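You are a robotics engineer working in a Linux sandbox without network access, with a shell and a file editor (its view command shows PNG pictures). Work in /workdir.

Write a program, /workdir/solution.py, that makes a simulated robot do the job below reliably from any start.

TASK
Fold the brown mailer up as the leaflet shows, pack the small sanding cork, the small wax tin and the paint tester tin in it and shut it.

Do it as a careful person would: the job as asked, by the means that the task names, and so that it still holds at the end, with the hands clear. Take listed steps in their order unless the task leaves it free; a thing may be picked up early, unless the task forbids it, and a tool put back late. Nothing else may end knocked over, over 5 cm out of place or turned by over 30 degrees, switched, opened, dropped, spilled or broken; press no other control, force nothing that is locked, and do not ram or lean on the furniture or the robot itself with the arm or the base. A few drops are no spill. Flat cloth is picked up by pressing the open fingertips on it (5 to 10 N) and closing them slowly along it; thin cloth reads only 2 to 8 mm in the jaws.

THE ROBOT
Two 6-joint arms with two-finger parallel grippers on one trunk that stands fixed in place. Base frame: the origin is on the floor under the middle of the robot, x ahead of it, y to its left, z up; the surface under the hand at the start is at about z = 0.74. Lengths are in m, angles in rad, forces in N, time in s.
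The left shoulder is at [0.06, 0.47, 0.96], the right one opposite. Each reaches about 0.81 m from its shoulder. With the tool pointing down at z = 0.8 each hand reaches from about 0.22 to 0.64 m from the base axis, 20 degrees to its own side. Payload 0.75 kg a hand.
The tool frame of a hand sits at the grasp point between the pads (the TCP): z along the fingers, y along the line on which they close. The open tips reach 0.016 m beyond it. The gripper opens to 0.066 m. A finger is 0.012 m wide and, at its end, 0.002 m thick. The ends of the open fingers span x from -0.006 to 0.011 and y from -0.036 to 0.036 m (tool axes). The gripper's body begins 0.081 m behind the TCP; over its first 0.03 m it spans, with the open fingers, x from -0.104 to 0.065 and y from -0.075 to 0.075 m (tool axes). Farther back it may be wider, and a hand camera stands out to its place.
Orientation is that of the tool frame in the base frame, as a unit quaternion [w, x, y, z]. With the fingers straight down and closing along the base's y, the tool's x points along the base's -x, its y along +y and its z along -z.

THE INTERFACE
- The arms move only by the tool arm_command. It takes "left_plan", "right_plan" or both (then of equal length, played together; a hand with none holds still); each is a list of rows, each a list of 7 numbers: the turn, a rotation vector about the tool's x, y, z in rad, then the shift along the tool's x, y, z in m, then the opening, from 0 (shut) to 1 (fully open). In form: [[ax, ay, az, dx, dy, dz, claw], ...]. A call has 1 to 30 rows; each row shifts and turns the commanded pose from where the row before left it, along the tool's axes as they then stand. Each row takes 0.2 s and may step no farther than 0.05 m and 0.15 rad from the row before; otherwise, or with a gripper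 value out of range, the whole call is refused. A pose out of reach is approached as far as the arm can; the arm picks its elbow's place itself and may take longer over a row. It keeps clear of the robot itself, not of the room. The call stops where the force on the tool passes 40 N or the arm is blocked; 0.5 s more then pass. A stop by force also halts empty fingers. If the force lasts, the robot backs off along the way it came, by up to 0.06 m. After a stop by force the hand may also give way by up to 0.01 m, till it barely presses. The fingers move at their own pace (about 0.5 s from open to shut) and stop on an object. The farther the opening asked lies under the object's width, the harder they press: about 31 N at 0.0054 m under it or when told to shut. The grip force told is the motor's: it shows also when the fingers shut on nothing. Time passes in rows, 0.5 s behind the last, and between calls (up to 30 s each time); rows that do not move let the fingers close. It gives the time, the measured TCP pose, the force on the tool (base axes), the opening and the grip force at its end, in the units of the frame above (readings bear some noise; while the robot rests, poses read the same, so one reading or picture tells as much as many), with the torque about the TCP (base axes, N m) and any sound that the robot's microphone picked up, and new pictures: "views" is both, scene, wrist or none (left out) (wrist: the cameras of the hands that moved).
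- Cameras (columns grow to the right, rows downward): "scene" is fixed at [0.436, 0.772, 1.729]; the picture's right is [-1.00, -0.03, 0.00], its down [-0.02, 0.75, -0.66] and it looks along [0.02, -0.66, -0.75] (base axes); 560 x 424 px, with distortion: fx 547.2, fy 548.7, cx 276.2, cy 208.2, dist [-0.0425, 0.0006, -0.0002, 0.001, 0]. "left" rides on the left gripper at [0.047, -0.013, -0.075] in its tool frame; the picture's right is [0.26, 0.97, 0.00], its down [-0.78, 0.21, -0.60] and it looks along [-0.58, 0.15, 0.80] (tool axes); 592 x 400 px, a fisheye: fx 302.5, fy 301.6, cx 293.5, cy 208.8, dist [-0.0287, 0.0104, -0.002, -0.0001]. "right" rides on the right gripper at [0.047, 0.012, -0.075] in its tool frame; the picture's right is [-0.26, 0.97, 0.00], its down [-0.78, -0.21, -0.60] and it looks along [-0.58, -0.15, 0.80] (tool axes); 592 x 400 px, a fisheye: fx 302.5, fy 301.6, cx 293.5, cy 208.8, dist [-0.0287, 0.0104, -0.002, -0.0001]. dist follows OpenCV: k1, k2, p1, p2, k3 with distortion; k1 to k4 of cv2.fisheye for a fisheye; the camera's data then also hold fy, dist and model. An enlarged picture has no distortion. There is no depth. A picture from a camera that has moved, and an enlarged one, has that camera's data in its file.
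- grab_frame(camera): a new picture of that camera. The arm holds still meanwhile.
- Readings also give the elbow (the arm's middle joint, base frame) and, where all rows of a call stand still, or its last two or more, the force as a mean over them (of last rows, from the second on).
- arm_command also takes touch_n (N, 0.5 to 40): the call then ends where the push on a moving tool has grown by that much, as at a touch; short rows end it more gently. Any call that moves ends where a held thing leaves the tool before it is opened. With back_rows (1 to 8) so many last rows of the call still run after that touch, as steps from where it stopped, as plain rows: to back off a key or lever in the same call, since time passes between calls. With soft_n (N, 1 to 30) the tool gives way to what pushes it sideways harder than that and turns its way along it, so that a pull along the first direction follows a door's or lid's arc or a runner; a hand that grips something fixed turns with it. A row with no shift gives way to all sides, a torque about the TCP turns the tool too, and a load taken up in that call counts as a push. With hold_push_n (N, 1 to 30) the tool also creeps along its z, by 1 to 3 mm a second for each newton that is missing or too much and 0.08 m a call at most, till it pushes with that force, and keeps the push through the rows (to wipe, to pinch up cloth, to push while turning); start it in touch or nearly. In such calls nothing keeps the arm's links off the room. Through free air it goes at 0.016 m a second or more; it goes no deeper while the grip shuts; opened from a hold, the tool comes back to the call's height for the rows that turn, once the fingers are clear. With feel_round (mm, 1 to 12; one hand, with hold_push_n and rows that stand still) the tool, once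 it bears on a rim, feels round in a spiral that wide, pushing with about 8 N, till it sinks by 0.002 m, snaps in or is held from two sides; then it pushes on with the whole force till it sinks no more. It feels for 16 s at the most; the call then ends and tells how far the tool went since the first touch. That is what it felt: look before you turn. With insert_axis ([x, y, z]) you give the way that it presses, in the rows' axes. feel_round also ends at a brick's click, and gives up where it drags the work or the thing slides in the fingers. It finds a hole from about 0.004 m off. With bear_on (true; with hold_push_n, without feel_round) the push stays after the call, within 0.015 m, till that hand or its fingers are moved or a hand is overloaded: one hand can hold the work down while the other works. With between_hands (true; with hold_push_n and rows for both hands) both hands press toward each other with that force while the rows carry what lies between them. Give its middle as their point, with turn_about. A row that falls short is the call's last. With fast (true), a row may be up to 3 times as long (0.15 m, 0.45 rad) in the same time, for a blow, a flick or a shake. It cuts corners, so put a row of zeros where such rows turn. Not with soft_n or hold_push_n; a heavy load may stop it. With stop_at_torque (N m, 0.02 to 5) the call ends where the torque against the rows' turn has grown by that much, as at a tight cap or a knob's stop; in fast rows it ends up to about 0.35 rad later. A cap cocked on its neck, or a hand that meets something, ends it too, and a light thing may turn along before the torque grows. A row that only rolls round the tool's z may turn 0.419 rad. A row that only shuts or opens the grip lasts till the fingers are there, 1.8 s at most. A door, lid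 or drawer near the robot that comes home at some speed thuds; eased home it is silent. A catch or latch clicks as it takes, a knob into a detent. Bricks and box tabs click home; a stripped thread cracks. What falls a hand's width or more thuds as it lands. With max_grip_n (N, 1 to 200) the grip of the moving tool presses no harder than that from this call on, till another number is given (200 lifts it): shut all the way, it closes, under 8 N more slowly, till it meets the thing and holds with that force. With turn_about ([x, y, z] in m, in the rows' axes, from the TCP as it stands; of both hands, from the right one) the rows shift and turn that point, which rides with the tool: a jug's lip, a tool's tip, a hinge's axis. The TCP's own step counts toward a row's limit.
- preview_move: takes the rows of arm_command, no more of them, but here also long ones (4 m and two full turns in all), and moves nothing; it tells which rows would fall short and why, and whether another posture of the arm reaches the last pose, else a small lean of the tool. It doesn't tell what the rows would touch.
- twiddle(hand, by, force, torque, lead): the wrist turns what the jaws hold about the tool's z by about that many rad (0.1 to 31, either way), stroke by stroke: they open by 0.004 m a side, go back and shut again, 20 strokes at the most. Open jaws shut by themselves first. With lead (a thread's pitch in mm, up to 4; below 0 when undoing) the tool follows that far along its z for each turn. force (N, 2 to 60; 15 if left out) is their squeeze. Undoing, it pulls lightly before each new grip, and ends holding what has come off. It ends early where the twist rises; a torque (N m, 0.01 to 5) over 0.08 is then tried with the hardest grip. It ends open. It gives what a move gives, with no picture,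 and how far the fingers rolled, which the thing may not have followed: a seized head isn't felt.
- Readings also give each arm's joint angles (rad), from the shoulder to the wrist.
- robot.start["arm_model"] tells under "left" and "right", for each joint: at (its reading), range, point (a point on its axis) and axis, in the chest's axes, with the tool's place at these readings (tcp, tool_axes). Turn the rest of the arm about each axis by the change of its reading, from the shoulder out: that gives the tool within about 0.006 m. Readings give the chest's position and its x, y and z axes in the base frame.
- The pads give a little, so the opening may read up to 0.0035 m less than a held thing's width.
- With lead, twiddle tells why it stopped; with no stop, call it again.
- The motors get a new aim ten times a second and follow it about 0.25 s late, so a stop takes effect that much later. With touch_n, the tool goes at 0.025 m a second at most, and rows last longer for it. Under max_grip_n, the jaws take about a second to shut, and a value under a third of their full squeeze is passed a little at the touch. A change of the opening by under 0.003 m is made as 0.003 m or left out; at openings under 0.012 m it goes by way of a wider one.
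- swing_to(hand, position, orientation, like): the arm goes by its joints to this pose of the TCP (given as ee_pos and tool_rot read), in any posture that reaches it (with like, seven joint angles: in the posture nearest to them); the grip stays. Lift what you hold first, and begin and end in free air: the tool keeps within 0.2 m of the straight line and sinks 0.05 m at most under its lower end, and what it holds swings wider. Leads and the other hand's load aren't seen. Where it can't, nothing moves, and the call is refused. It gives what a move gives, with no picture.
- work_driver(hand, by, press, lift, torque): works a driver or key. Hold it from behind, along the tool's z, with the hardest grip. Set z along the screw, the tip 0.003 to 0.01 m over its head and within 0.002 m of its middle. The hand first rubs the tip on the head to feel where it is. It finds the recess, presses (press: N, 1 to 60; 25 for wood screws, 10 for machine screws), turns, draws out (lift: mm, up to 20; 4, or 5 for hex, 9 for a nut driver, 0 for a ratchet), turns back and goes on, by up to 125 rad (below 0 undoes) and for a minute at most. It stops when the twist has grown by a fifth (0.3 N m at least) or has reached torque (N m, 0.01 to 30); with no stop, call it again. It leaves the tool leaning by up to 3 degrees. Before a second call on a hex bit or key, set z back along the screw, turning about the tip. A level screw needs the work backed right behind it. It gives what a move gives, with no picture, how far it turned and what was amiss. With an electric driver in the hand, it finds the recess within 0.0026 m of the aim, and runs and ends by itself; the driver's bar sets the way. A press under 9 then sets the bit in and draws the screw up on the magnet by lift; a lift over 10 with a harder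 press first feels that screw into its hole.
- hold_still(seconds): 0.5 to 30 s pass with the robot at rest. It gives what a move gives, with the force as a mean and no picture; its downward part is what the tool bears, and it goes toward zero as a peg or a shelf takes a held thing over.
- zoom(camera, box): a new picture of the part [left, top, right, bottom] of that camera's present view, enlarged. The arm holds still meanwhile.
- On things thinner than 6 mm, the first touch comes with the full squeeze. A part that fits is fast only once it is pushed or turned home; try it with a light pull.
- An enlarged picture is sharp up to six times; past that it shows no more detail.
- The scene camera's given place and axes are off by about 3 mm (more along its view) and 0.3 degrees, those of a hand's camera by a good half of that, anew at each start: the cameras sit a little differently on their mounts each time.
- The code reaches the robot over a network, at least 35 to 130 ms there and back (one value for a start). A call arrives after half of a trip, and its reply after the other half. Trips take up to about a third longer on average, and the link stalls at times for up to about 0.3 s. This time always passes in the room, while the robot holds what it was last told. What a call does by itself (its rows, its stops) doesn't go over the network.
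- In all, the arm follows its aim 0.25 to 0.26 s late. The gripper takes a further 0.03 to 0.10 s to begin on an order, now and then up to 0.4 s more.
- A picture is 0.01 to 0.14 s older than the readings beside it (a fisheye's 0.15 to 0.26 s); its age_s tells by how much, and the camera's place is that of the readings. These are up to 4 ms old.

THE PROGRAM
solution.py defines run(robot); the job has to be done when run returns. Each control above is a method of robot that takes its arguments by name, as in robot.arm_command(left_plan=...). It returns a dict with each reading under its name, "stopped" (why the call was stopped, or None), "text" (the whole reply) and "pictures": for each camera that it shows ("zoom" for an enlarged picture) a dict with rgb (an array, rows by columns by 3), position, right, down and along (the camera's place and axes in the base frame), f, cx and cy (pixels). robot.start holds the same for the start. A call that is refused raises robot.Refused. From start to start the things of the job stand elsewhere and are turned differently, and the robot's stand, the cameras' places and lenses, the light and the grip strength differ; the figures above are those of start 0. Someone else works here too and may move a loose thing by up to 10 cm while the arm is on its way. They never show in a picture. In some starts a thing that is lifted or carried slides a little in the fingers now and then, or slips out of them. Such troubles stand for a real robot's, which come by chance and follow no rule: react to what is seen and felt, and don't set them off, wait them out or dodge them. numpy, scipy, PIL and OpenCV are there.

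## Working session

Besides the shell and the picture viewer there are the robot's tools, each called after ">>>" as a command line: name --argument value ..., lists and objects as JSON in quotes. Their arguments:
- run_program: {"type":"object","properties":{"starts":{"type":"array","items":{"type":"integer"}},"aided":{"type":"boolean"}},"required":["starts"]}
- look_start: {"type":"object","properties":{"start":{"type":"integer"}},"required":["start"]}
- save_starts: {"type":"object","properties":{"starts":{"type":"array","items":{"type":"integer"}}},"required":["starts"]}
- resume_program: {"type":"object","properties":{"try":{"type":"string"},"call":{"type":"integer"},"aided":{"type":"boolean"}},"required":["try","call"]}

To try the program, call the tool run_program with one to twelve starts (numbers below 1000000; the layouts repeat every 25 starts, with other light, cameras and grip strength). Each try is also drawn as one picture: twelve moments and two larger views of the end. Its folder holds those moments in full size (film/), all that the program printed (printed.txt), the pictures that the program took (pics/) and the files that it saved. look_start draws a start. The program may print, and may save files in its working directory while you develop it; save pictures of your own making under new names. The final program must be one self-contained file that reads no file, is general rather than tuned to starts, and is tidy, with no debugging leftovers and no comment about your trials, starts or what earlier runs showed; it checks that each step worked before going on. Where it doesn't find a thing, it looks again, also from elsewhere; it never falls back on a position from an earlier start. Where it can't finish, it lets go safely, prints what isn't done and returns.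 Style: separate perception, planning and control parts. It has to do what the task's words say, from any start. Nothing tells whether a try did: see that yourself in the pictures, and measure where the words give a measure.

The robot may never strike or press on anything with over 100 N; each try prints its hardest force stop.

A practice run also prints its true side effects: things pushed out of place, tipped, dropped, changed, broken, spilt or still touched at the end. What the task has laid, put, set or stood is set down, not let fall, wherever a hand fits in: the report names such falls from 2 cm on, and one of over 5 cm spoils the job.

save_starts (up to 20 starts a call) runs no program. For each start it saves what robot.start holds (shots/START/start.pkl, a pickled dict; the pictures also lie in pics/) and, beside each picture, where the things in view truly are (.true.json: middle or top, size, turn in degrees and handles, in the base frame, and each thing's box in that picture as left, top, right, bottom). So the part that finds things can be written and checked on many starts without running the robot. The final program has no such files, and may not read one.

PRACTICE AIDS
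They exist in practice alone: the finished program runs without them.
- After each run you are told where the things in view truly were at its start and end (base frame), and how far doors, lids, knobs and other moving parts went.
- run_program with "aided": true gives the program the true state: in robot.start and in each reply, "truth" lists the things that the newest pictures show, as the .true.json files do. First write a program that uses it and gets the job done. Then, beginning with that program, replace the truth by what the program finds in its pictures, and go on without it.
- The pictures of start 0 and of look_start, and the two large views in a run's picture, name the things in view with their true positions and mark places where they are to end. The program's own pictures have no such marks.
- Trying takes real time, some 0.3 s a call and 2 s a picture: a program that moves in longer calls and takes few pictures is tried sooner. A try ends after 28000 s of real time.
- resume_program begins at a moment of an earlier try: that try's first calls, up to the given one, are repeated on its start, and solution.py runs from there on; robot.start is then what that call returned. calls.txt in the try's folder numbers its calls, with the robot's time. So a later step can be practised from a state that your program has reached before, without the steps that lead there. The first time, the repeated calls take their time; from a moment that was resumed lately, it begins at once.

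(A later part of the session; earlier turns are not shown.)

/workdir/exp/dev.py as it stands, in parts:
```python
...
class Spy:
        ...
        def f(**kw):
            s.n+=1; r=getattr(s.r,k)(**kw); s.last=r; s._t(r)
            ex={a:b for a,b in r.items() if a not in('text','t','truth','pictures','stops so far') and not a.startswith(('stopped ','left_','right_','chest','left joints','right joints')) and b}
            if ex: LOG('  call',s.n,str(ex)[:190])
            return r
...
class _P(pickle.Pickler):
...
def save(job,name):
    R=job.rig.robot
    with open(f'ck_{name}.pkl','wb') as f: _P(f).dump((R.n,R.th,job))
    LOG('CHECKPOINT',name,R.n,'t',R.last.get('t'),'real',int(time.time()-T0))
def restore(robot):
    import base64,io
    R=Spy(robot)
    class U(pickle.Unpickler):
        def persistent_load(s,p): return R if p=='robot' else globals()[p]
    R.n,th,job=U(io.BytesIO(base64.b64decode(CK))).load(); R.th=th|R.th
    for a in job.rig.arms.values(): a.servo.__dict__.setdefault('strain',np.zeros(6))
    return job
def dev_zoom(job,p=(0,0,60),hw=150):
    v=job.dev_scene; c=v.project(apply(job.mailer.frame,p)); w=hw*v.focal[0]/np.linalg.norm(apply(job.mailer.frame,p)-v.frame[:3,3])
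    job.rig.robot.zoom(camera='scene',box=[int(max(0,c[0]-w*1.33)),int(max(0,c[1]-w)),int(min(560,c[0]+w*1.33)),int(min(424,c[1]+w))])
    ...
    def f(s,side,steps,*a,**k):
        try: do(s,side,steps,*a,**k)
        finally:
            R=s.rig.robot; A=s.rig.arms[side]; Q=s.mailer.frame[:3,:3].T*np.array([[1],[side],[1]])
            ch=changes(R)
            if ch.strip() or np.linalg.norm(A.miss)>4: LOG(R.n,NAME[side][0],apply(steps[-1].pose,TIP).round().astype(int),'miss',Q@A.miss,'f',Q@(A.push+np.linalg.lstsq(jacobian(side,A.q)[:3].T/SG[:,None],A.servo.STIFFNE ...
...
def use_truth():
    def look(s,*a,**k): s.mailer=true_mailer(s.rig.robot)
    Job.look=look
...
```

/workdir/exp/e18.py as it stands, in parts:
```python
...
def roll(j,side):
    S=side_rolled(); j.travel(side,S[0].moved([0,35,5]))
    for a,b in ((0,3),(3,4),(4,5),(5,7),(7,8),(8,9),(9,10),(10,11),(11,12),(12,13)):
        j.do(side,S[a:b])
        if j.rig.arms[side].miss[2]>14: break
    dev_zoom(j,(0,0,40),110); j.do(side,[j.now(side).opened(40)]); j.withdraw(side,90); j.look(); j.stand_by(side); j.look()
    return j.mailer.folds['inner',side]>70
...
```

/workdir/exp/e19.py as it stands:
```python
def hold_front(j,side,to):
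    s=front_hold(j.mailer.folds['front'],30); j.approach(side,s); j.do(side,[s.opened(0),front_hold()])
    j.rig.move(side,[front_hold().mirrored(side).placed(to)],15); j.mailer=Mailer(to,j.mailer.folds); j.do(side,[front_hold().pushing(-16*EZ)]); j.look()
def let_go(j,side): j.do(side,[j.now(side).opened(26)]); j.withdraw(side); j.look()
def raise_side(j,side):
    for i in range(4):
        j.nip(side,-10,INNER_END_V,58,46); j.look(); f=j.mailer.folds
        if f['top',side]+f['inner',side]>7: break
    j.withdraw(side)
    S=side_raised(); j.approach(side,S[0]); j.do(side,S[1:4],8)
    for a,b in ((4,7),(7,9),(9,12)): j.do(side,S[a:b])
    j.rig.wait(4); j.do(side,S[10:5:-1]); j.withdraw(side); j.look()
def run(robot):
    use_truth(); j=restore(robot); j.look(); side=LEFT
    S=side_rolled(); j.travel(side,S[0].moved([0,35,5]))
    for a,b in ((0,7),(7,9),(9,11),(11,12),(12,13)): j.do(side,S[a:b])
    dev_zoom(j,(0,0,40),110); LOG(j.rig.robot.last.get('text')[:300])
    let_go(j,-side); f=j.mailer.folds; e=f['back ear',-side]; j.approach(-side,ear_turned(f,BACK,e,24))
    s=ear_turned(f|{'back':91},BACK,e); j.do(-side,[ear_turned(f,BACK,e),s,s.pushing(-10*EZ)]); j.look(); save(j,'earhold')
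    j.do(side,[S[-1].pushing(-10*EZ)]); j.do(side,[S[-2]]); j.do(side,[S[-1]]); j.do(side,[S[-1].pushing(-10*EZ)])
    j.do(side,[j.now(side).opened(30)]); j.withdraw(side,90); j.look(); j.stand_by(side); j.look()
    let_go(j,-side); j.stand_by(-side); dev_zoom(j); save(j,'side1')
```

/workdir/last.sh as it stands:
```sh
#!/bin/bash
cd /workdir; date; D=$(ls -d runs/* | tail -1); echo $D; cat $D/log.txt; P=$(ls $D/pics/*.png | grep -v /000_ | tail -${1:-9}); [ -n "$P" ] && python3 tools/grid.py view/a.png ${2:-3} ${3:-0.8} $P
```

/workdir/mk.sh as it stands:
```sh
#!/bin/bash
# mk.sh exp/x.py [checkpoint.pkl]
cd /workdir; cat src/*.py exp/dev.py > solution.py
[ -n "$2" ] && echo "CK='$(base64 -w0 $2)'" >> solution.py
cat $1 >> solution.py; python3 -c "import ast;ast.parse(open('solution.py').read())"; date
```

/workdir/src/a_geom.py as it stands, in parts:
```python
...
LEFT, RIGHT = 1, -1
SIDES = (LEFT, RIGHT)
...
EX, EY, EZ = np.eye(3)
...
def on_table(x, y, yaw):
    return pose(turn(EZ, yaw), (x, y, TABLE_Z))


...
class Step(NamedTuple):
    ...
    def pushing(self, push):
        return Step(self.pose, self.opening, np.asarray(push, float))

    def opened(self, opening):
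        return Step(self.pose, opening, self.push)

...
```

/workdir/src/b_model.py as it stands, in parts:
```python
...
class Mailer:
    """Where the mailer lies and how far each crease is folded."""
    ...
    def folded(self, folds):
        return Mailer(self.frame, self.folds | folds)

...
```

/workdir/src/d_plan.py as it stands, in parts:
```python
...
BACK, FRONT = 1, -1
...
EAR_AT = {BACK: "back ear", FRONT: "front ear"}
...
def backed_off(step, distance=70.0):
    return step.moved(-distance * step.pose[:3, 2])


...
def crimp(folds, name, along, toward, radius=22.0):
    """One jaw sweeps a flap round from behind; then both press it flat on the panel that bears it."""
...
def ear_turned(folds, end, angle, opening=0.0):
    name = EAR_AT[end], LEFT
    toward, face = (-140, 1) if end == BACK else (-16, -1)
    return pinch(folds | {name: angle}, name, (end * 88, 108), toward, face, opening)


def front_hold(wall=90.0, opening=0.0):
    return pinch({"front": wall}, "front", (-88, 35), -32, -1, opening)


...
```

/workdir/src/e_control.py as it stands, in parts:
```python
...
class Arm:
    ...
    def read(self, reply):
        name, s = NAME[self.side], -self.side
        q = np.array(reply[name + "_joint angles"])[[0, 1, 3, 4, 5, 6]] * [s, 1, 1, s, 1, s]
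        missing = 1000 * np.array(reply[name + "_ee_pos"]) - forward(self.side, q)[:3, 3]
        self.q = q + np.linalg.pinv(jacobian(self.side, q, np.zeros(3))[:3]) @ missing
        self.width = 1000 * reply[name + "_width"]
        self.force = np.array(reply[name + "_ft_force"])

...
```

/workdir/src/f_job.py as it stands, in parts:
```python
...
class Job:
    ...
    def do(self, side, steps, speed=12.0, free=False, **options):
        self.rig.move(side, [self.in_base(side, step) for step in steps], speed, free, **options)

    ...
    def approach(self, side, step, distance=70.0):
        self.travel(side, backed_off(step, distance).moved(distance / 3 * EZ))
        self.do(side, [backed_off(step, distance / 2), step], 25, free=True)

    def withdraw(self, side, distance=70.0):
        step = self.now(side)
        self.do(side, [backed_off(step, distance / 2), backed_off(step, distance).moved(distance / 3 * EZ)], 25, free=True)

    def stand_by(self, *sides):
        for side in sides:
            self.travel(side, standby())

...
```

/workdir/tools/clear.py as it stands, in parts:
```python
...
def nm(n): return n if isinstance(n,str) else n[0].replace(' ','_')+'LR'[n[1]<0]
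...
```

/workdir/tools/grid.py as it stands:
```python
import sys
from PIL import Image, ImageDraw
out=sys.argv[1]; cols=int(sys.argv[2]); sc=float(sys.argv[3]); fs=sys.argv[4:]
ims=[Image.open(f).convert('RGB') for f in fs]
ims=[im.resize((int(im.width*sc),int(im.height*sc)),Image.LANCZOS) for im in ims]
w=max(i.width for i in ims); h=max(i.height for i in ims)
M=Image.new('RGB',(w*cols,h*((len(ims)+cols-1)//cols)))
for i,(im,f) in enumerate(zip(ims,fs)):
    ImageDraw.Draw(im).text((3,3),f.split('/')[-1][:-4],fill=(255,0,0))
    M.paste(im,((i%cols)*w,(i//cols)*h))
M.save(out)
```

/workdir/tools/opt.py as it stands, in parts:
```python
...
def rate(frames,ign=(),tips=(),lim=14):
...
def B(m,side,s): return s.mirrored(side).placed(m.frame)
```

```bash
cd /workdir && ./last.sh 2 2 1
```

```text
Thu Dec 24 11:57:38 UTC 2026
runs/034_start19
197 l [-17  85  53] miss [ 1.5 -0.4  5. ] f [-0.1 -0.6 -2.3] w40 front=88 back=72 feL=90 beL=102 oL=90 tL=66 iL=25 feR=71 beR=70 box 424 -42 741 yaw -89 tilt 0
198 l [-18  78  43] miss [ 3.9 -1.6  8.8] f [ 0.1 -0.6 -5.6] w27 beL=98 tL=54 iL=63 
199 l [-18  82  24] miss [ 5.  -2.9 23.4] f [  7.2  -9.1 -21.2] w20 feL=96 beL=94 tL=46 iL=92 
200 l [-18  83  14] miss [ 7.2 -4.8 31.4] f [  9.2 -11.5 -28.2] w20 feL=100 tL=42 iL=101 
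201 l [-18  85  14] miss [ 7.1 -6.4 31.2] f [  7.4  -9.1 -26.2] w19 feL=92 beL=93 tL=39 iL=104 
3.37 times; it has an f, cx and cy of its own
203 r [-54  35  35] miss [ 0.2  1.1 -1.3] f [ 0.5 -1.  -0.5] w26 feL=90 tL=37 iL=107 box 425 -45 741 yaw -89 tilt 0
204 r [-54  72 117] miss [ 0.1  0.3 -0.8] f [-1.3  1.4  1.6] w26 tL=36 iL=108 
206 r [44 93 40] miss [-0.7 -0.3  1.1] f [-0.6  0.8  0.4] w23 beL=92 iL=110 
207 r [32 93 35] miss [5.5 1.3 5.9] f [  7.3  -6.9 -13.6] w3 beL=89 oL=89 box 423 -47 741 yaw -91 tilt 0
CHECKPOINT earhold 207 t 422.7 real 145
  call 208 {'stopped': 'stopped in row 1 (left hand): the force on the tool passed its limit at 40 N (the readings are from after the stop); the commanded pose is now the measured one'}
208 l [-18  85  14] miss [0. 0. 0.] f [0. 0. 0.] w19 beL=91 
```

View /workdir/view/a.png

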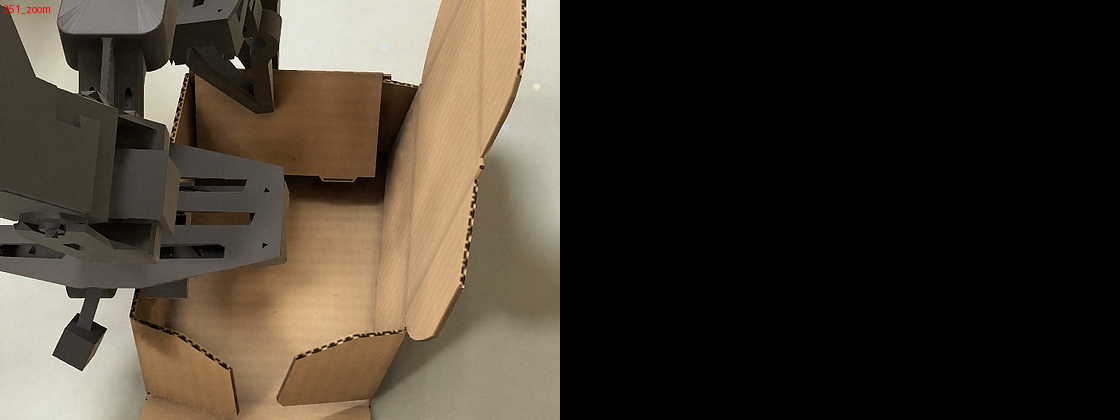

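```bash
cd /workdir; python3 - <<'E'
s=open('exp/e18.py').read()
s=s[:s.index('def run')]+'''def run(robot):
    use_truth(); j=restore(robot); j.look(); side=LEFT
    let_go(j,-side); f=j.mailer.folds; e=f['back ear',-side]; j.approach(-side,ear_turned(f,BACK,e,24))
    s=ear_turned(f|{'back':91},BACK,e); j.do(-side,[ear_turned(f,BACK,e),s,s.pushing(-10*EZ)]); j.look(); save(j,'earhold'); roll(j,side)
    let_go(j,-side); j.stand_by(-side); dev_zoom(j); save(j,'side1')
'''
open('exp/e19.py','w').write(s)
E
./mk.sh exp/e19.py runs/033_start19/ck_raised.pkl
```

```text
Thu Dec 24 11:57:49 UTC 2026
```

>>> resume_program --try "033_start19" --call 195 --aided true

```text
start 19: the program ran to its end; ended at 443 s after 23 calls; force stops 0; side effects: none; picture: runs/035_start19/film.png
truly, at the start (base frame, m): brown mailer middle [0.297, -0.059, 0.741], turned -90.0 degrees; small sanding cork middle [0.324, 0.331, 0.749], turned 111.0 degrees; brown mailer inside top [0.301, -0.059, 0.743], turned -90.0 degrees; small wax tin middle [0.401, 0.208, 0.75], turned 74.0 degrees; paint tester tin middle [0.493, 0.274, 0.753], turned -133.0 degrees; brown mailer back wall middle [0.38, -0.059, 0.741], turned to -0.0 degrees (shut 90.0, open 0.0); brown mailer left back ear middle [0.378, 0.05, 0.741], turned to 0.0 degrees (shut 90.0, open 0.0); brown mailer left outer wall middle [0.296, 0.058, 0.741], turned to -0.0 degrees (shut 90.0, open 0.0); brown mailer left wall top middle [0.296, 0.091, 0.741], turned to 0.0 degrees (shut 90.0, open 0.0); brown mailer lid middle [0.461, -0.059, 0.741], turned to -0.0 degrees (shut 90.0, open 0.0); brown mailer left lid wing middle [0.461, 0.04, 0.741], turned to 0.0 degrees (shut 90.0, open 0.0);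 brown mailer front wall middle [0.214, -0.059, 0.741], turned to -0.0 degrees (shut 90.0, open 0.0); brown mailer left inner wall middle [0.296, 0.123, 0.741], turned to 0.0 degrees (shut 90.0, open 0.0); brown mailer left front ear middle [0.215, 0.049, 0.741], turned to -0.0 degrees (shut 90.0, open 0.0); brown mailer right back ear middle [0.378, -0.167, 0.741], turned to 0.0 degrees (shut 90.0, open 0.0); brown mailer right outer wall middle [0.297, -0.177, 0.741], turned to -0.0 degrees (shut 90.0, open 0.0)
truly, at the end (base frame, m): brown mailer middle [0.42, -0.068, 0.741], turned -81.0 degrees; small sanding cork middle [0.324, 0.331, 0.749], turned 111.0 degrees; brown mailer inside top [0.424, -0.067, 0.743], turned -81.0 degrees; small wax tin middle [0.408, 0.349, 0.75], turned 74.0 degrees; paint tester tin middle [0.493, 0.274, 0.753], turned -133.0 degrees; brown mailer left inner wall middle [0.399, 0.062, 0.82], turned to 6.0 degrees (shut 90.0, open 0.0); brown mailer left wall top middle [0.4, 0.058, 0.789], turned to 26.6 degrees (shut 90.0, open 0.0); brown mailer right inner wall middle [0.449, -0.247, 0.743], turned to 0.7 degrees (shut 90.0, open 0.0); brown mailer left lid wing middle [0.477, 0.041, 0.851], turned to -0.4 degrees (shut 90.0, open 0.0); brown mailer right wall top middle [0.444, -0.216, 0.742], turned to 0.8 degrees (shut 90.0, open 0.0); brown mailer right lid wing middle [0.508, -0.153, 0.851], turned to 0.0 degrees (shut 90.0, open 0.0); brown mailer left outer wall middle [0.403, 0.038, 0.764], turned to 49.2 degrees (shut 90.0, open 0.0); brown mailer left front ear middle [0.368, 0.016, 0.774], turned to 74.7 degrees (shut 90.0, open 0.0); brown mailer right front ear middle [0.397, -0.166, 0.774], turned to 70.6 degrees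 (shut 90.0, open 0.0); brown mailer right outer wall middle [0.439, -0.184, 0.742], turned to 0.5 degrees (shut 90.0, open 0.0); brown mailer left back ear middle [0.441, 0.026, 0.773], turned to 78.5 degrees (shut 90.0, open 0.0)
truly, parts that move: brown mailer back wall turns from 90 (shut) to 0 (open) degrees: -0 at the start, -0 to 92.6 on the way, 80.7 at the end; brown mailer left back ear turns from 90 (shut) to 0 (open) degrees: 0 at the start, 0 to 91.1 on the way, 78.5 at the end; brown mailer left outer wall turns from 90 (shut) to 0 (open) degrees: -0 at the start, -0 to 90.5 on the way, 49.2 at the end; brown mailer left wall top turns from 90 (shut) to 0 (open) degrees: 0 at the start, 0 to 50.6 on the way, 26.6 at the end; brown mailer lid turns from 90 (shut) to 0 (open) degrees: -0 at the start, -3.2 to -0 on the way, -1 at the end; brown mailer left lid wing turns from 90 (shut) to 0 (open) degrees: 0 at the start, -6.9 to 0 on the way, -0.4 at the end; brown mailer front wall turns from 90 (shut) to 0 (open) degrees: -0 at the start, -0 to 87.6 on the way, 76 at the end; brown mailer left inner wall turns from 90 (shut) to 0 (open) degrees: 0 at the start, 0 to 14.4 on the way, 6 at the end
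```

```bash
cd /workdir && ./last.sh 2 2 1
```

```text
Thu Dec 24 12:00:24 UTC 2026
runs/035_start19
196 r [-55  34  35] miss [-0.3  1.7 -1. ] f [ 0.4 -0.9 -1.1] w26 front=83 back=72 feL=80 beL=71 oL=49 tL=31 iL=9 feR=71 beR=70 box 424 -42 741 yaw -89 tilt 0
200 r [32 93 35] miss [-0.3  2.8 -1.7] f [  5.4  -4.7 -10.5] w2 back=91 beR=68 box 431 -44 742 yaw -93 tilt 0
CHECKPOINT earhold 200 t 410.0 real 18
202 l [-17 102  71] miss [27.8 37.8  0.1] f [  2.5 -11.1 -11.2] w58 beR=71 oR=3 box 453 -71 746 yaw -94 tilt 3
203 l [-17  96  59] miss [27.9 38.6  0.7] f [  2.2 -11.  -10.9] w58 back=93 feL=79 beR=75 oR=0 box 456 -81 742 yaw -93 tilt 0
204 l [-17  98  51] miss [18.  26.3 -1.6] f [ 2.1 -8.2 -7.2] w59 feL=75 beL=88 oL=38 tL=51 iL=14 beR=78 box 452 -85 741 yaw -90 tilt 0
205 l [-17  85  53] miss [4.2 3.9 1.7] f [ 0.4 -1.9 -2. ] w39 feL=86 beL=89 oL=78 tL=31 iL=9 wL=-4 beR=80 box 437 -77 741 yaw -85 tilt 0
206 l [-18  76  51] miss [5.5 5.  3.1] f [-0.8 -1.3 -1. ] w29 feL=87 oL=82 tL=26 
207 l [-18  78  43] miss [4.6 2.  4.9] f [-0.6 -0.4 -2.5] w25 oL=84 tL=24 wL=-5 
208 l [-18  80  34] miss [4.3 1.6 3.9] f [ 0.5 -1.1 -3. ] w22 feL=88 oL=87 iL=7 wL=-6 box 434 -75 741 yaw -84 tilt 0
209 l [-18  82  24] miss [5.  2.2 5.5] f [ 0.  -0.9 -2.9] w17 tL=25 
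210 l [-18  83  14] miss [ 5.5  0.3 14.8] f [  6.   -6.9 -15. ] w15 beR=81 
212 l [-12  83  29] miss [6.9 7.6 2.7] f [ 2.7 -4.5 -4. ] w39 feL=91 beL=91 oL=90 iL=5 box 438 -76 742 yaw -86 tilt 0
213 l [-18  90 151] miss [ 0.9 -0.1  1.9] f [-2.2  2.   0.7] w40 lid=-3 beR=83 box 422 -70 741 yaw -81 tilt 0
215 r [29 86 32] miss [-4.4  3.1 -7.2] f [ 6.2 -3.   0.6] w26 front=76 back=81 lid=-1 tL=27 beR=70 box 420 -68 741 yaw -81 tilt 0
CHECKPOINT side1 218 t None real 96
```

View /workdir/view/a.png

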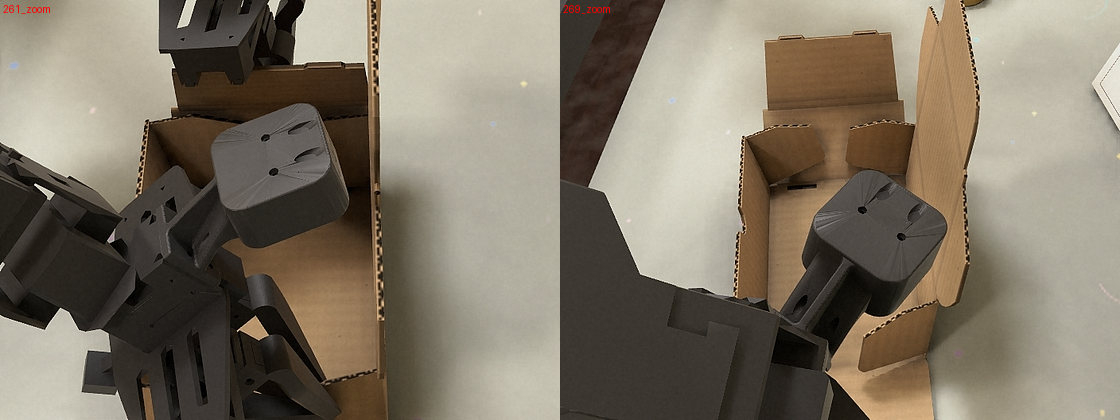

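```bash
cd /workdir && ls runs/035_start19/film; tail -26 runs/035_start19/calls.txt | cut -c1-80 | head -14; python3 tools/grid.py view/a.png 3 1 $(ls runs/035_start19/film/*.png | sed -n 4,6p)
```

```text
00_399s.png
01_399s.png
02_420s.png
03_420s.png
04_420s.png
05_420s.png
06_443s.png
07_443s.png
08_443s.png
09_443s.png
10_443s.png
11_443s.png
193 396.5 s hold_still
194 398.8 s arm_command
195 400.4 s arm_command
196 401.6 s arm_command
197 403.2 s arm_command
198 406.4 s arm_command
199 407.9 s arm_command
200 410.0 s arm_command
201 416.6 s arm_command
202 419.4 s arm_command
203 420.3 s arm_command
204 421.1 s arm_command
205 422.1 s arm_command
206 423.0 s arm_command
```

View /workdir/view/a.png

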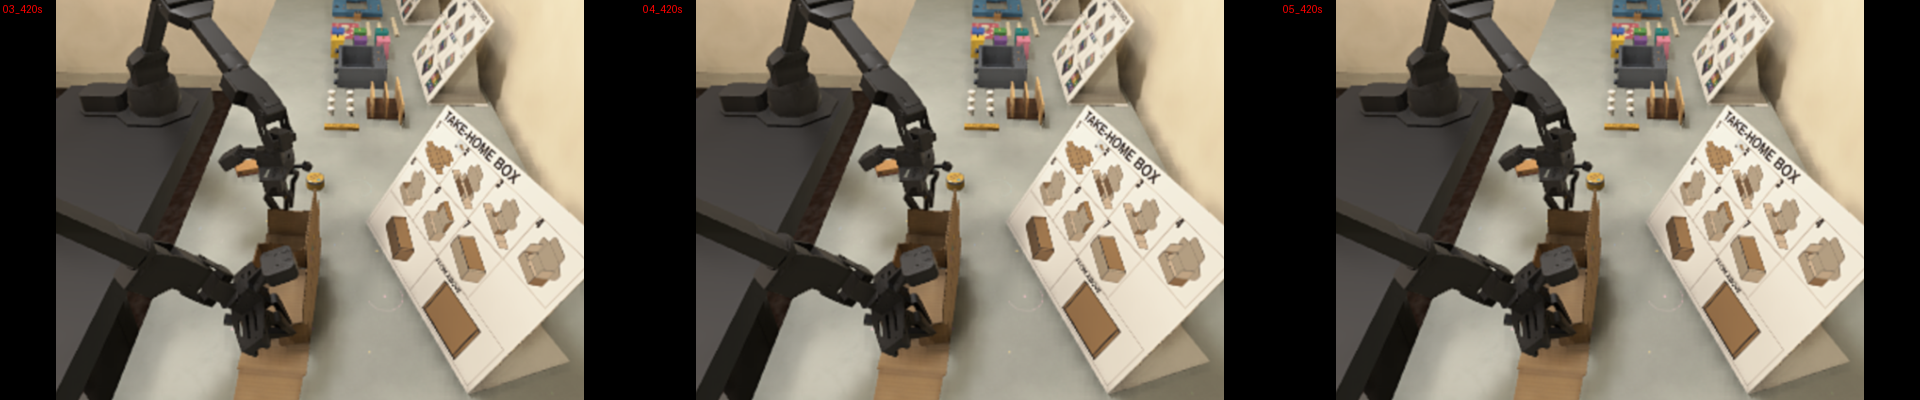

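```bash
cd /workdir; cat > tools/s7.py <<'E'
exec(open('/workdir/tools/opt.py').read())
for P in ((425,-40,0),(425,0,0),(400,0,0)):
  for end in (BACK,FRONT):
    E=(EAR_AT[end],1)
    for skew in (30,40,50,65):
        m=Mailer(on_table(*P),{'front':90,'back':76}|{(e,s):70 for e in EAR_AT.values() for s in SIDES}); S=crimp(m.folds,E,end*88,-90-end*skew)
        print(P,end,skew,rate([(m.folded({E:a}),{LEFT:B(m,LEFT,s),RIGHT:B(m,RIGHT,front_hold())}) for a,s in zip((70,70,70,72,88,104,120,140,157,172),[backed_off(S[0],40)]+S)],ign=(nm(E),'front'),tips=('back',))[:3])
E
python3 tools/s7.py
```

```text
(425, -40, 0) 1 30 [(-6.4, 'Lfing+/back@9'), (0.0, 'Lfing+/wingL@9'), (2.4, 'Lfing-/back@9')]
(425, -40, 0) 1 40 [(-6.4, 'Lfing+/back@9'), (-3.2, 'Lfing+/lid@9'), (-2.3, 'Lrail/wingL@9')]
(425, -40, 0) 1 50 [(-18.5, 'Ld405/tuck@9'), (-11.2, 'Lrail/wingL@9'), (-7.2, 'Lfing+/back@9')]
(425, -40, 0) 1 65 [(-21.6, 'Ld405/tuck@6'), (-11.4, 'Lrail/wingL@5'), (-9.8, 'Lbrk/tuck@9')]
(425, -40, 0) -1 30 [(14.8, 'Rsing'), (21.1, 'Lq46'), (25.6, 'Lsing')]
(425, -40, 0) -1 40 [(14.8, 'Rsing'), (18.1, 'Lsing'), (33.2, 'Lq46')]
(425, -40, 0) -1 50 [(14.3, 'Lsing'), (14.8, 'Rsing'), (52.2, 'Lq46')]
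(425, -40, 0) -1 65 [(-8.7, 'Ld405/Rd405@9'), (14.8, 'Rsing'), (17.5, 'Lsing')]
(425, 0, 0) 1 30 [(-6.4, 'Lfing+/back@9'), (0.0, 'Lfing+/wingL@9'), (2.4, 'Lfing-/back@9')]
(425, 0, 0) 1 40 [(-6.4, 'Lfing+/back@9'), (-3.2, 'Lfing+/lid@9'), (-2.3, 'Lrail/wingL@9')]
(425, 0, 0) 1 50 [(-18.5, 'Ld405/tuck@9'), (-11.2, 'Lrail/wingL@9'), (-7.2, 'Lfing+/back@9')]
(425, 0, 0) 1 65 [(-21.6, 'Ld405/tuck@6'), (-11.4, 'Lrail/wingL@5'), (-9.8, 'Lbrk/tuck@9')]
(425, 0, 0) -1 30 [(15.3, 'Rsing'), (18.4, 'Lq46'), (28.3, 'Lsing')]
(425, 0, 0) -1 40 [(15.3, 'Rsing'), (20.2, 'Lsing'), (29.2, 'Lq46')]
(425, 0, 0) -1 50 [(15.2, 'Lsing'), (15.3, 'Rsing'), (46.0, 'Lq46')]
(425, 0, 0) -1 65 [(-8.7, 'Ld405/Rd405@9'), (15.3, 'Rsing'), (16.3, 'Lsing')]
(400, 0, 0) 1 30 [(-6.4, 'Lfing+/back@9'), (0.0, 'Lfing+/wingL@9'), (2.4, 'Lfing-/back@9')]
(400, 0, 0) 1 40 [(-6.4, 'Lfing+/back@9'), (-3.2, 'Lfing+/lid@9'), (-2.3, 'Lrail/wingL@9')]
(400, 0, 0) 1 50 [(-18.5, 'Ld405/tuck@9'), (-11.2, 'Lrail/wingL@9'), (-7.2, 'Lfing+/back@9')]
(400, 0, 0) 1 65 [(-21.6, 'Ld405/tuck@6'), (-11.4, 'Lrail/wingL@5'), (-9.8, 'Lbrk/tuck@9')]
(400, 0, 0) -1 30 [(13.0, 'Rsing'), (14.9, 'Lq46'), (28.2, 'Lsing')]
(400, 0, 0) -1 40 [(13.0, 'Rsing'), (19.4, 'Lsing'), (25.4, 'Lq46')]
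(400, 0, 0) -1 50 [(13.0, 'Rsing'), (13.5, 'Lsing'), (42.6, 'Lq46')]
(400, 0, 0) -1 65 [(-8.7, 'Ld405/Rd405@9'), (13.0, 'Rsing'), (14.0, 'Lsing')]
```

```bash
cd /workdir && python3 - <<'E'
s=open('exp/e18.py').read()
s=s[:s.index('def run')]+'''def do_crimp(j,side,end):
    f=j.mailer.folds; E=(EAR_AT[end],LEFT); S=crimp(f|{E:f[EAR_AT[end],side]},E,end*88,-90-end*30)
    j.approach(side,S[0],40); j.do(side,S[1:6]); j.do(side,S[6:-1]+[S[-1].opened(9)]); j.do(side,S[-2::-1]); j.withdraw(side,40); j.look()
def run(robot):
    use_truth(); j=restore(robot); j.look(); side=LEFT
    hold_front(j,-side,on_table(425,-30*side,0)); do_crimp(j,side,BACK); do_crimp(j,side,FRONT); dev_zoom(j); raise_side(j,side); save(j,'raised')
    let_go(j,-side); f=j.mailer.folds; e=f['back ear',-side]; j.approach(-side,ear_turned(f,BACK,e,24))
    s=ear_turned(f|{'back':90},BACK,e); j.do(-side,[ear_turned(f,BACK,e),s,s.pushing(-10*EZ)]); j.look(); save(j,'earhold'); roll(j,side)
    let_go(j,-side); j.stand_by(-side); dev_zoom(j); save(j,'side1')
'''
open('exp/e19.py','w').write(s)
E
./mk.sh exp/e19.py runs/028_start19/ck_ears.pkl
```

```text
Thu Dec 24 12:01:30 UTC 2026
```

>>> resume_program --try "028_start19" --call 173 --aided true

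```text
start 19: the program ran to its end; ended at 467 s after 59 calls; force stops 0; side effects: none; picture: runs/036_start19/film.png
truly, at the start (base frame, m): brown mailer middle [0.297, -0.059, 0.741], turned -90.0 degrees; small sanding cork middle [0.324, 0.331, 0.749], turned 111.0 degrees; brown mailer inside top [0.301, -0.059, 0.743], turned -90.0 degrees; small wax tin middle [0.401, 0.208, 0.75], turned 74.0 degrees; paint tester tin middle [0.493, 0.274, 0.753], turned -133.0 degrees; brown mailer back wall middle [0.38, -0.059, 0.741], turned to -0.0 degrees (shut 90.0, open 0.0); brown mailer left back ear middle [0.378, 0.05, 0.741], turned to 0.0 degrees (shut 90.0, open 0.0); brown mailer left outer wall middle [0.296, 0.058, 0.741], turned to -0.0 degrees (shut 90.0, open 0.0); brown mailer left wall top middle [0.296, 0.091, 0.741], turned to 0.0 degrees (shut 90.0, open 0.0); brown mailer lid middle [0.461, -0.059, 0.741], turned to -0.0 degrees (shut 90.0, open 0.0); brown mailer left lid wing middle [0.461, 0.04, 0.741], turned to 0.0 degrees (shut 90.0, open 0.0); brown mailer front wall middle [0.214, -0.059, 0.741], turned to -0.0 degrees (shut 90.0, open 0.0); brown mailer left inner wall middle [0.296, 0.123, 0.741], turned to 0.0 degrees (shut 90.0, open 0.0); brown mailer left front ear middle [0.215, 0.049, 0.741], turned to -0.0 degrees (shut 90.0, open 0.0); brown mailer right back ear middle [0.378, -0.167, 0.741], turned to 0.0 degrees (shut 90.0, open 0.0); brown mailer right outer wall middle [0.297, -0.177, 0.741], turned to -0.0 degrees (shut 90.0, open 0.0)
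truly, at the end (base frame, m): brown mailer middle [0.432, -0.036, 0.741], turned -92.0 degrees; small sanding cork middle [0.324, 0.331, 0.749], turned 111.0 degrees; brown mailer inside top [0.436, -0.037, 0.743], turned -92.0 degrees; small wax tin middle [0.408, 0.349, 0.75], turned 74.0 degrees; paint tester tin middle [0.493, 0.274, 0.753], turned -133.0 degrees; brown mailer left wall top middle [0.437, 0.088, 0.79], turned to 51.2 degrees (shut 90.0, open 0.0); brown mailer left inner wall middle [0.436, 0.065, 0.811], turned to 38.2 degrees (shut 90.0, open 0.0); brown mailer right inner wall middle [0.425, -0.218, 0.744], turned to 0.7 degrees (shut 90.0, open 0.0); brown mailer right lid wing middle [0.5, -0.138, 0.851], turned to 0.0 degrees (shut 90.0, open 0.0); brown mailer left lid wing middle [0.509, 0.059, 0.851], turned to -1.3 degrees (shut 90.0, open 0.0); brown mailer right wall top middle [0.426, -0.186, 0.742], turned to 0.8 degrees (shut 90.0, open 0.0); brown mailer left outer wall middle [0.437, 0.07, 0.764], turned to 50.8 degrees (shut 90.0, open 0.0); brown mailer left front ear middle [0.402, 0.051, 0.771], turned to 87.8 degrees (shut 90.0, open 0.0); brown mailer right front ear middle [0.394, -0.128, 0.771], turned to 70.6 degrees (shut 90.0, open 0.0); brown mailer right outer wall middle [0.427, -0.154, 0.742], turned to 0.8 degrees (shut 90.0, open 0.0); brown mailer right back ear middle [0.465, -0.132, 0.772], turned to 68.4 degrees (shut 90.0, open 0.0)
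truly, parts that move: brown mailer back wall turns from 90 (shut) to 0 (open) degrees: -0 at the start, -0 to 92.5 on the way, 81.3 at the end; brown mailer left back ear turns from 90 (shut) to 0 (open) degrees: 0 at the start, 0 to 166.9 on the way, 89.2 at the end; brown mailer left outer wall turns from 90 (shut) to 0 (open) degrees: -0 at the start, -0 to 90.5 on the way, 50.8 at the end; brown mailer left wall top turns from 90 (shut) to 0 (open) degrees: 0 at the start, 0 to 91.6 on the way, 51.2 at the end; brown mailer lid turns from 90 (shut) to 0 (open) degrees: -0 at the start, -1.2 to -0 on the way, -1.2 at the end; brown mailer left lid wing turns from 90 (shut) to 0 (open) degrees: 0 at the start, -4.7 to 1.5 on the way, -1.3 at the end; brown mailer front wall turns from 90 (shut) to 0 (open) degrees: -0 at the start, -0 to 89.5 on the way, 84.1 at the end; brown mailer left inner wall turns from 90 (shut) to 0 (open) degrees: 0 at the start, 0 to 71.1 on the way, 38.2 at the end
```

```bash
cd /workdir && ./last.sh 3 3 1
```

```text
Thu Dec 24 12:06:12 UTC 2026
runs/036_start19
175 r [-61  35  35] miss [0.7 0.3 0.6] f [-0.2 -0.1  1.3] w30 front=78 back=75 feL=70 beL=71 feR=71 beR=70 box 426 -4 742 yaw -91 tilt 0
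176 r [-54  35  35] miss [ 0.6 -0.1  0.8] f [ 0.2 -0.6  0. ] w2 front=90 
178 r [-54  35  35] miss [-1.1 -0.2  0.7] f [  2.   -2.2 -12.4] w2 front=87 box 425 -31 741 yaw -90 tilt 0
181 l [61 76 35] miss [ 4.5  4.4 -0.9] f [-0.7 -0.9  0. ] w34 back=73 beL=125 
182 l [62 64 34] miss [ 5.6  4.4 -0.5] f [ 0.3 -2.  -0.8] w9 back=67 beL=167 wL=2 
183 l [ 64 103  34] miss [ 0.3 -0.1  0.7] f [ 0.6 -0.6 -0.7] w26 beL=89 
187 l [-53  76  35] miss [ 2.9  2.9 -0.4] f [ 0.6 -2.6 -1. ] w33 feL=114 
188 l [-55  64  35] miss [ 4.   4.1 -2.6] f [-1.4 -0.3  2. ] w9 feL=164 box 426 -33 742 yaw -90 tilt 0
189 l [-57 103  35] miss [ 1.2 -0.7 -0.1] f [0. 0. 1.] w26 feL=88 
197 l [-10 159  37] miss [ 0.1  3.5 -3.2] f [ 0.2 -3.7 -1.1] w63 front=88 tL=18 iL=26 
198 l [-10 178  44] miss [ 0.2  0.7 -0.3] f [-0.5  0.6  1.5] w62 tL=3 iL=8 
202 l [-15 155  31] miss [-0.1  1.5 -0.1] f [ 0.4 -1.  -1.2] w62 oL=4 tL=6 iL=10 
203 l [-18 120  96] miss [ 0.2  2.9 -2.4] f [ 0.1 -1.3 -1.5] w62 oL=48 tL=8 iL=12 
204 l [-20  60 110] miss [ 2.7  3.1 -0.3] f [-0.  -1.5 -1.4] w62 feL=90 beL=91 oL=90 
205 l [-20  43  91] miss [3.5 1.5 3.3] f [ 1.5 -3.2 -2.4] w62 beL=98 tL=58 iL=22 
207 l [-18 120  96] miss [0.  0.9 1.1] f [ 3.  -3.7 -3.1] w62 feL=88 beL=89 oL=50 tL=32 iL=9 
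CHECKPOINT raised 208 t 424.5 real 139
209 r [-54  33  35] miss [-0.3  0.8 -0.4] f [ 1.2 -1.7 -1.4] w26 front=84 
213 r [32 93 35] miss [-2.4  1.7 -2.7] f [ 4.9 -3.9 -8.3] w2 back=92 beR=68 box 432 -34 742 yaw -93 tilt 1
CHECKPOINT earhold 213 t 433.5 real 154
215 l [-17 102  71] miss [3.2 5.5 0.2] f [-0.9 -0.5  0.6] w61 oL=85 tL=44 iL=14 wL=-5 oR=1 
216 l [-17  96  59] miss [4.5 4.6 2.4] f [ 1.9 -3.4 -5. ] w61 feL=89 oL=88 tL=56 iL=19 wL=-4 
217 l [-17  98  51] miss [5.3 0.8 6.7] f [-0.6 -0.5 -4.8] w62 tL=65 iL=20 
218 l [-17  85  53] miss [6.5 5.  4.2] f [ 1.  -2.8 -5.2] w40 feL=88 oL=82 tL=80 wL=-1 
219 l [-18  76  51] miss [7.7 6.8 7.3] f [ 1.9 -4.4 -7.1] w29  
220 l [-18  78  43] miss [7.8 2.8 8.9] f [ 0.5 -2.1 -6.8] w26 feL=90 oL=85 tL=83 iL=32 
221 l [-18  80  34] miss [6.5 1.5 5.9] f [ 0.5 -1.5 -5.1] w16 beL=90 oL=90 tL=91 iL=69 
  call 222 {'stopped': 'stopped in row 1 (left hand): the held thing left the tool; the commanded pose is now the measured one'}
223 l [-18  82  24] miss [ 5.4 -0.7  8.5] f [-0.4 -0.1 -5. ] w17 iL=71 
224 l [-18  83  14] miss [ 6.7 -3.  17.3] f [  3.6  -3.8 -14.2] w17  box 434 -36 741 yaw -93 tilt 0
226 l [-11  80  31] miss [ 2.8 -3.9 12.1] f [  2.9  -2.5 -10.1] w40 feL=88 oL=84 tL=74 iL=51 beR=66 box 435 -35 742 yaw -95 tilt 0
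227 l [-22  79 162] miss [ 2.  -1.2 12.4] f [ 1.3 -0.9 -7.4] w40 back=91 lid=-1 iL=38 beR=68 box 432 -36 742 yaw -92 tilt 0
229 r [28 93 33] miss [ 4.4 -2.1 13.1] f [  7.7  -7.  -12.5] w26 back=81 tL=51 
230 r [-10 108 123] miss [ 5.3 -2.1 15.5] f [  8.2  -7.8 -14.7] w26  
CHECKPOINT side1 232 t None real 225
```

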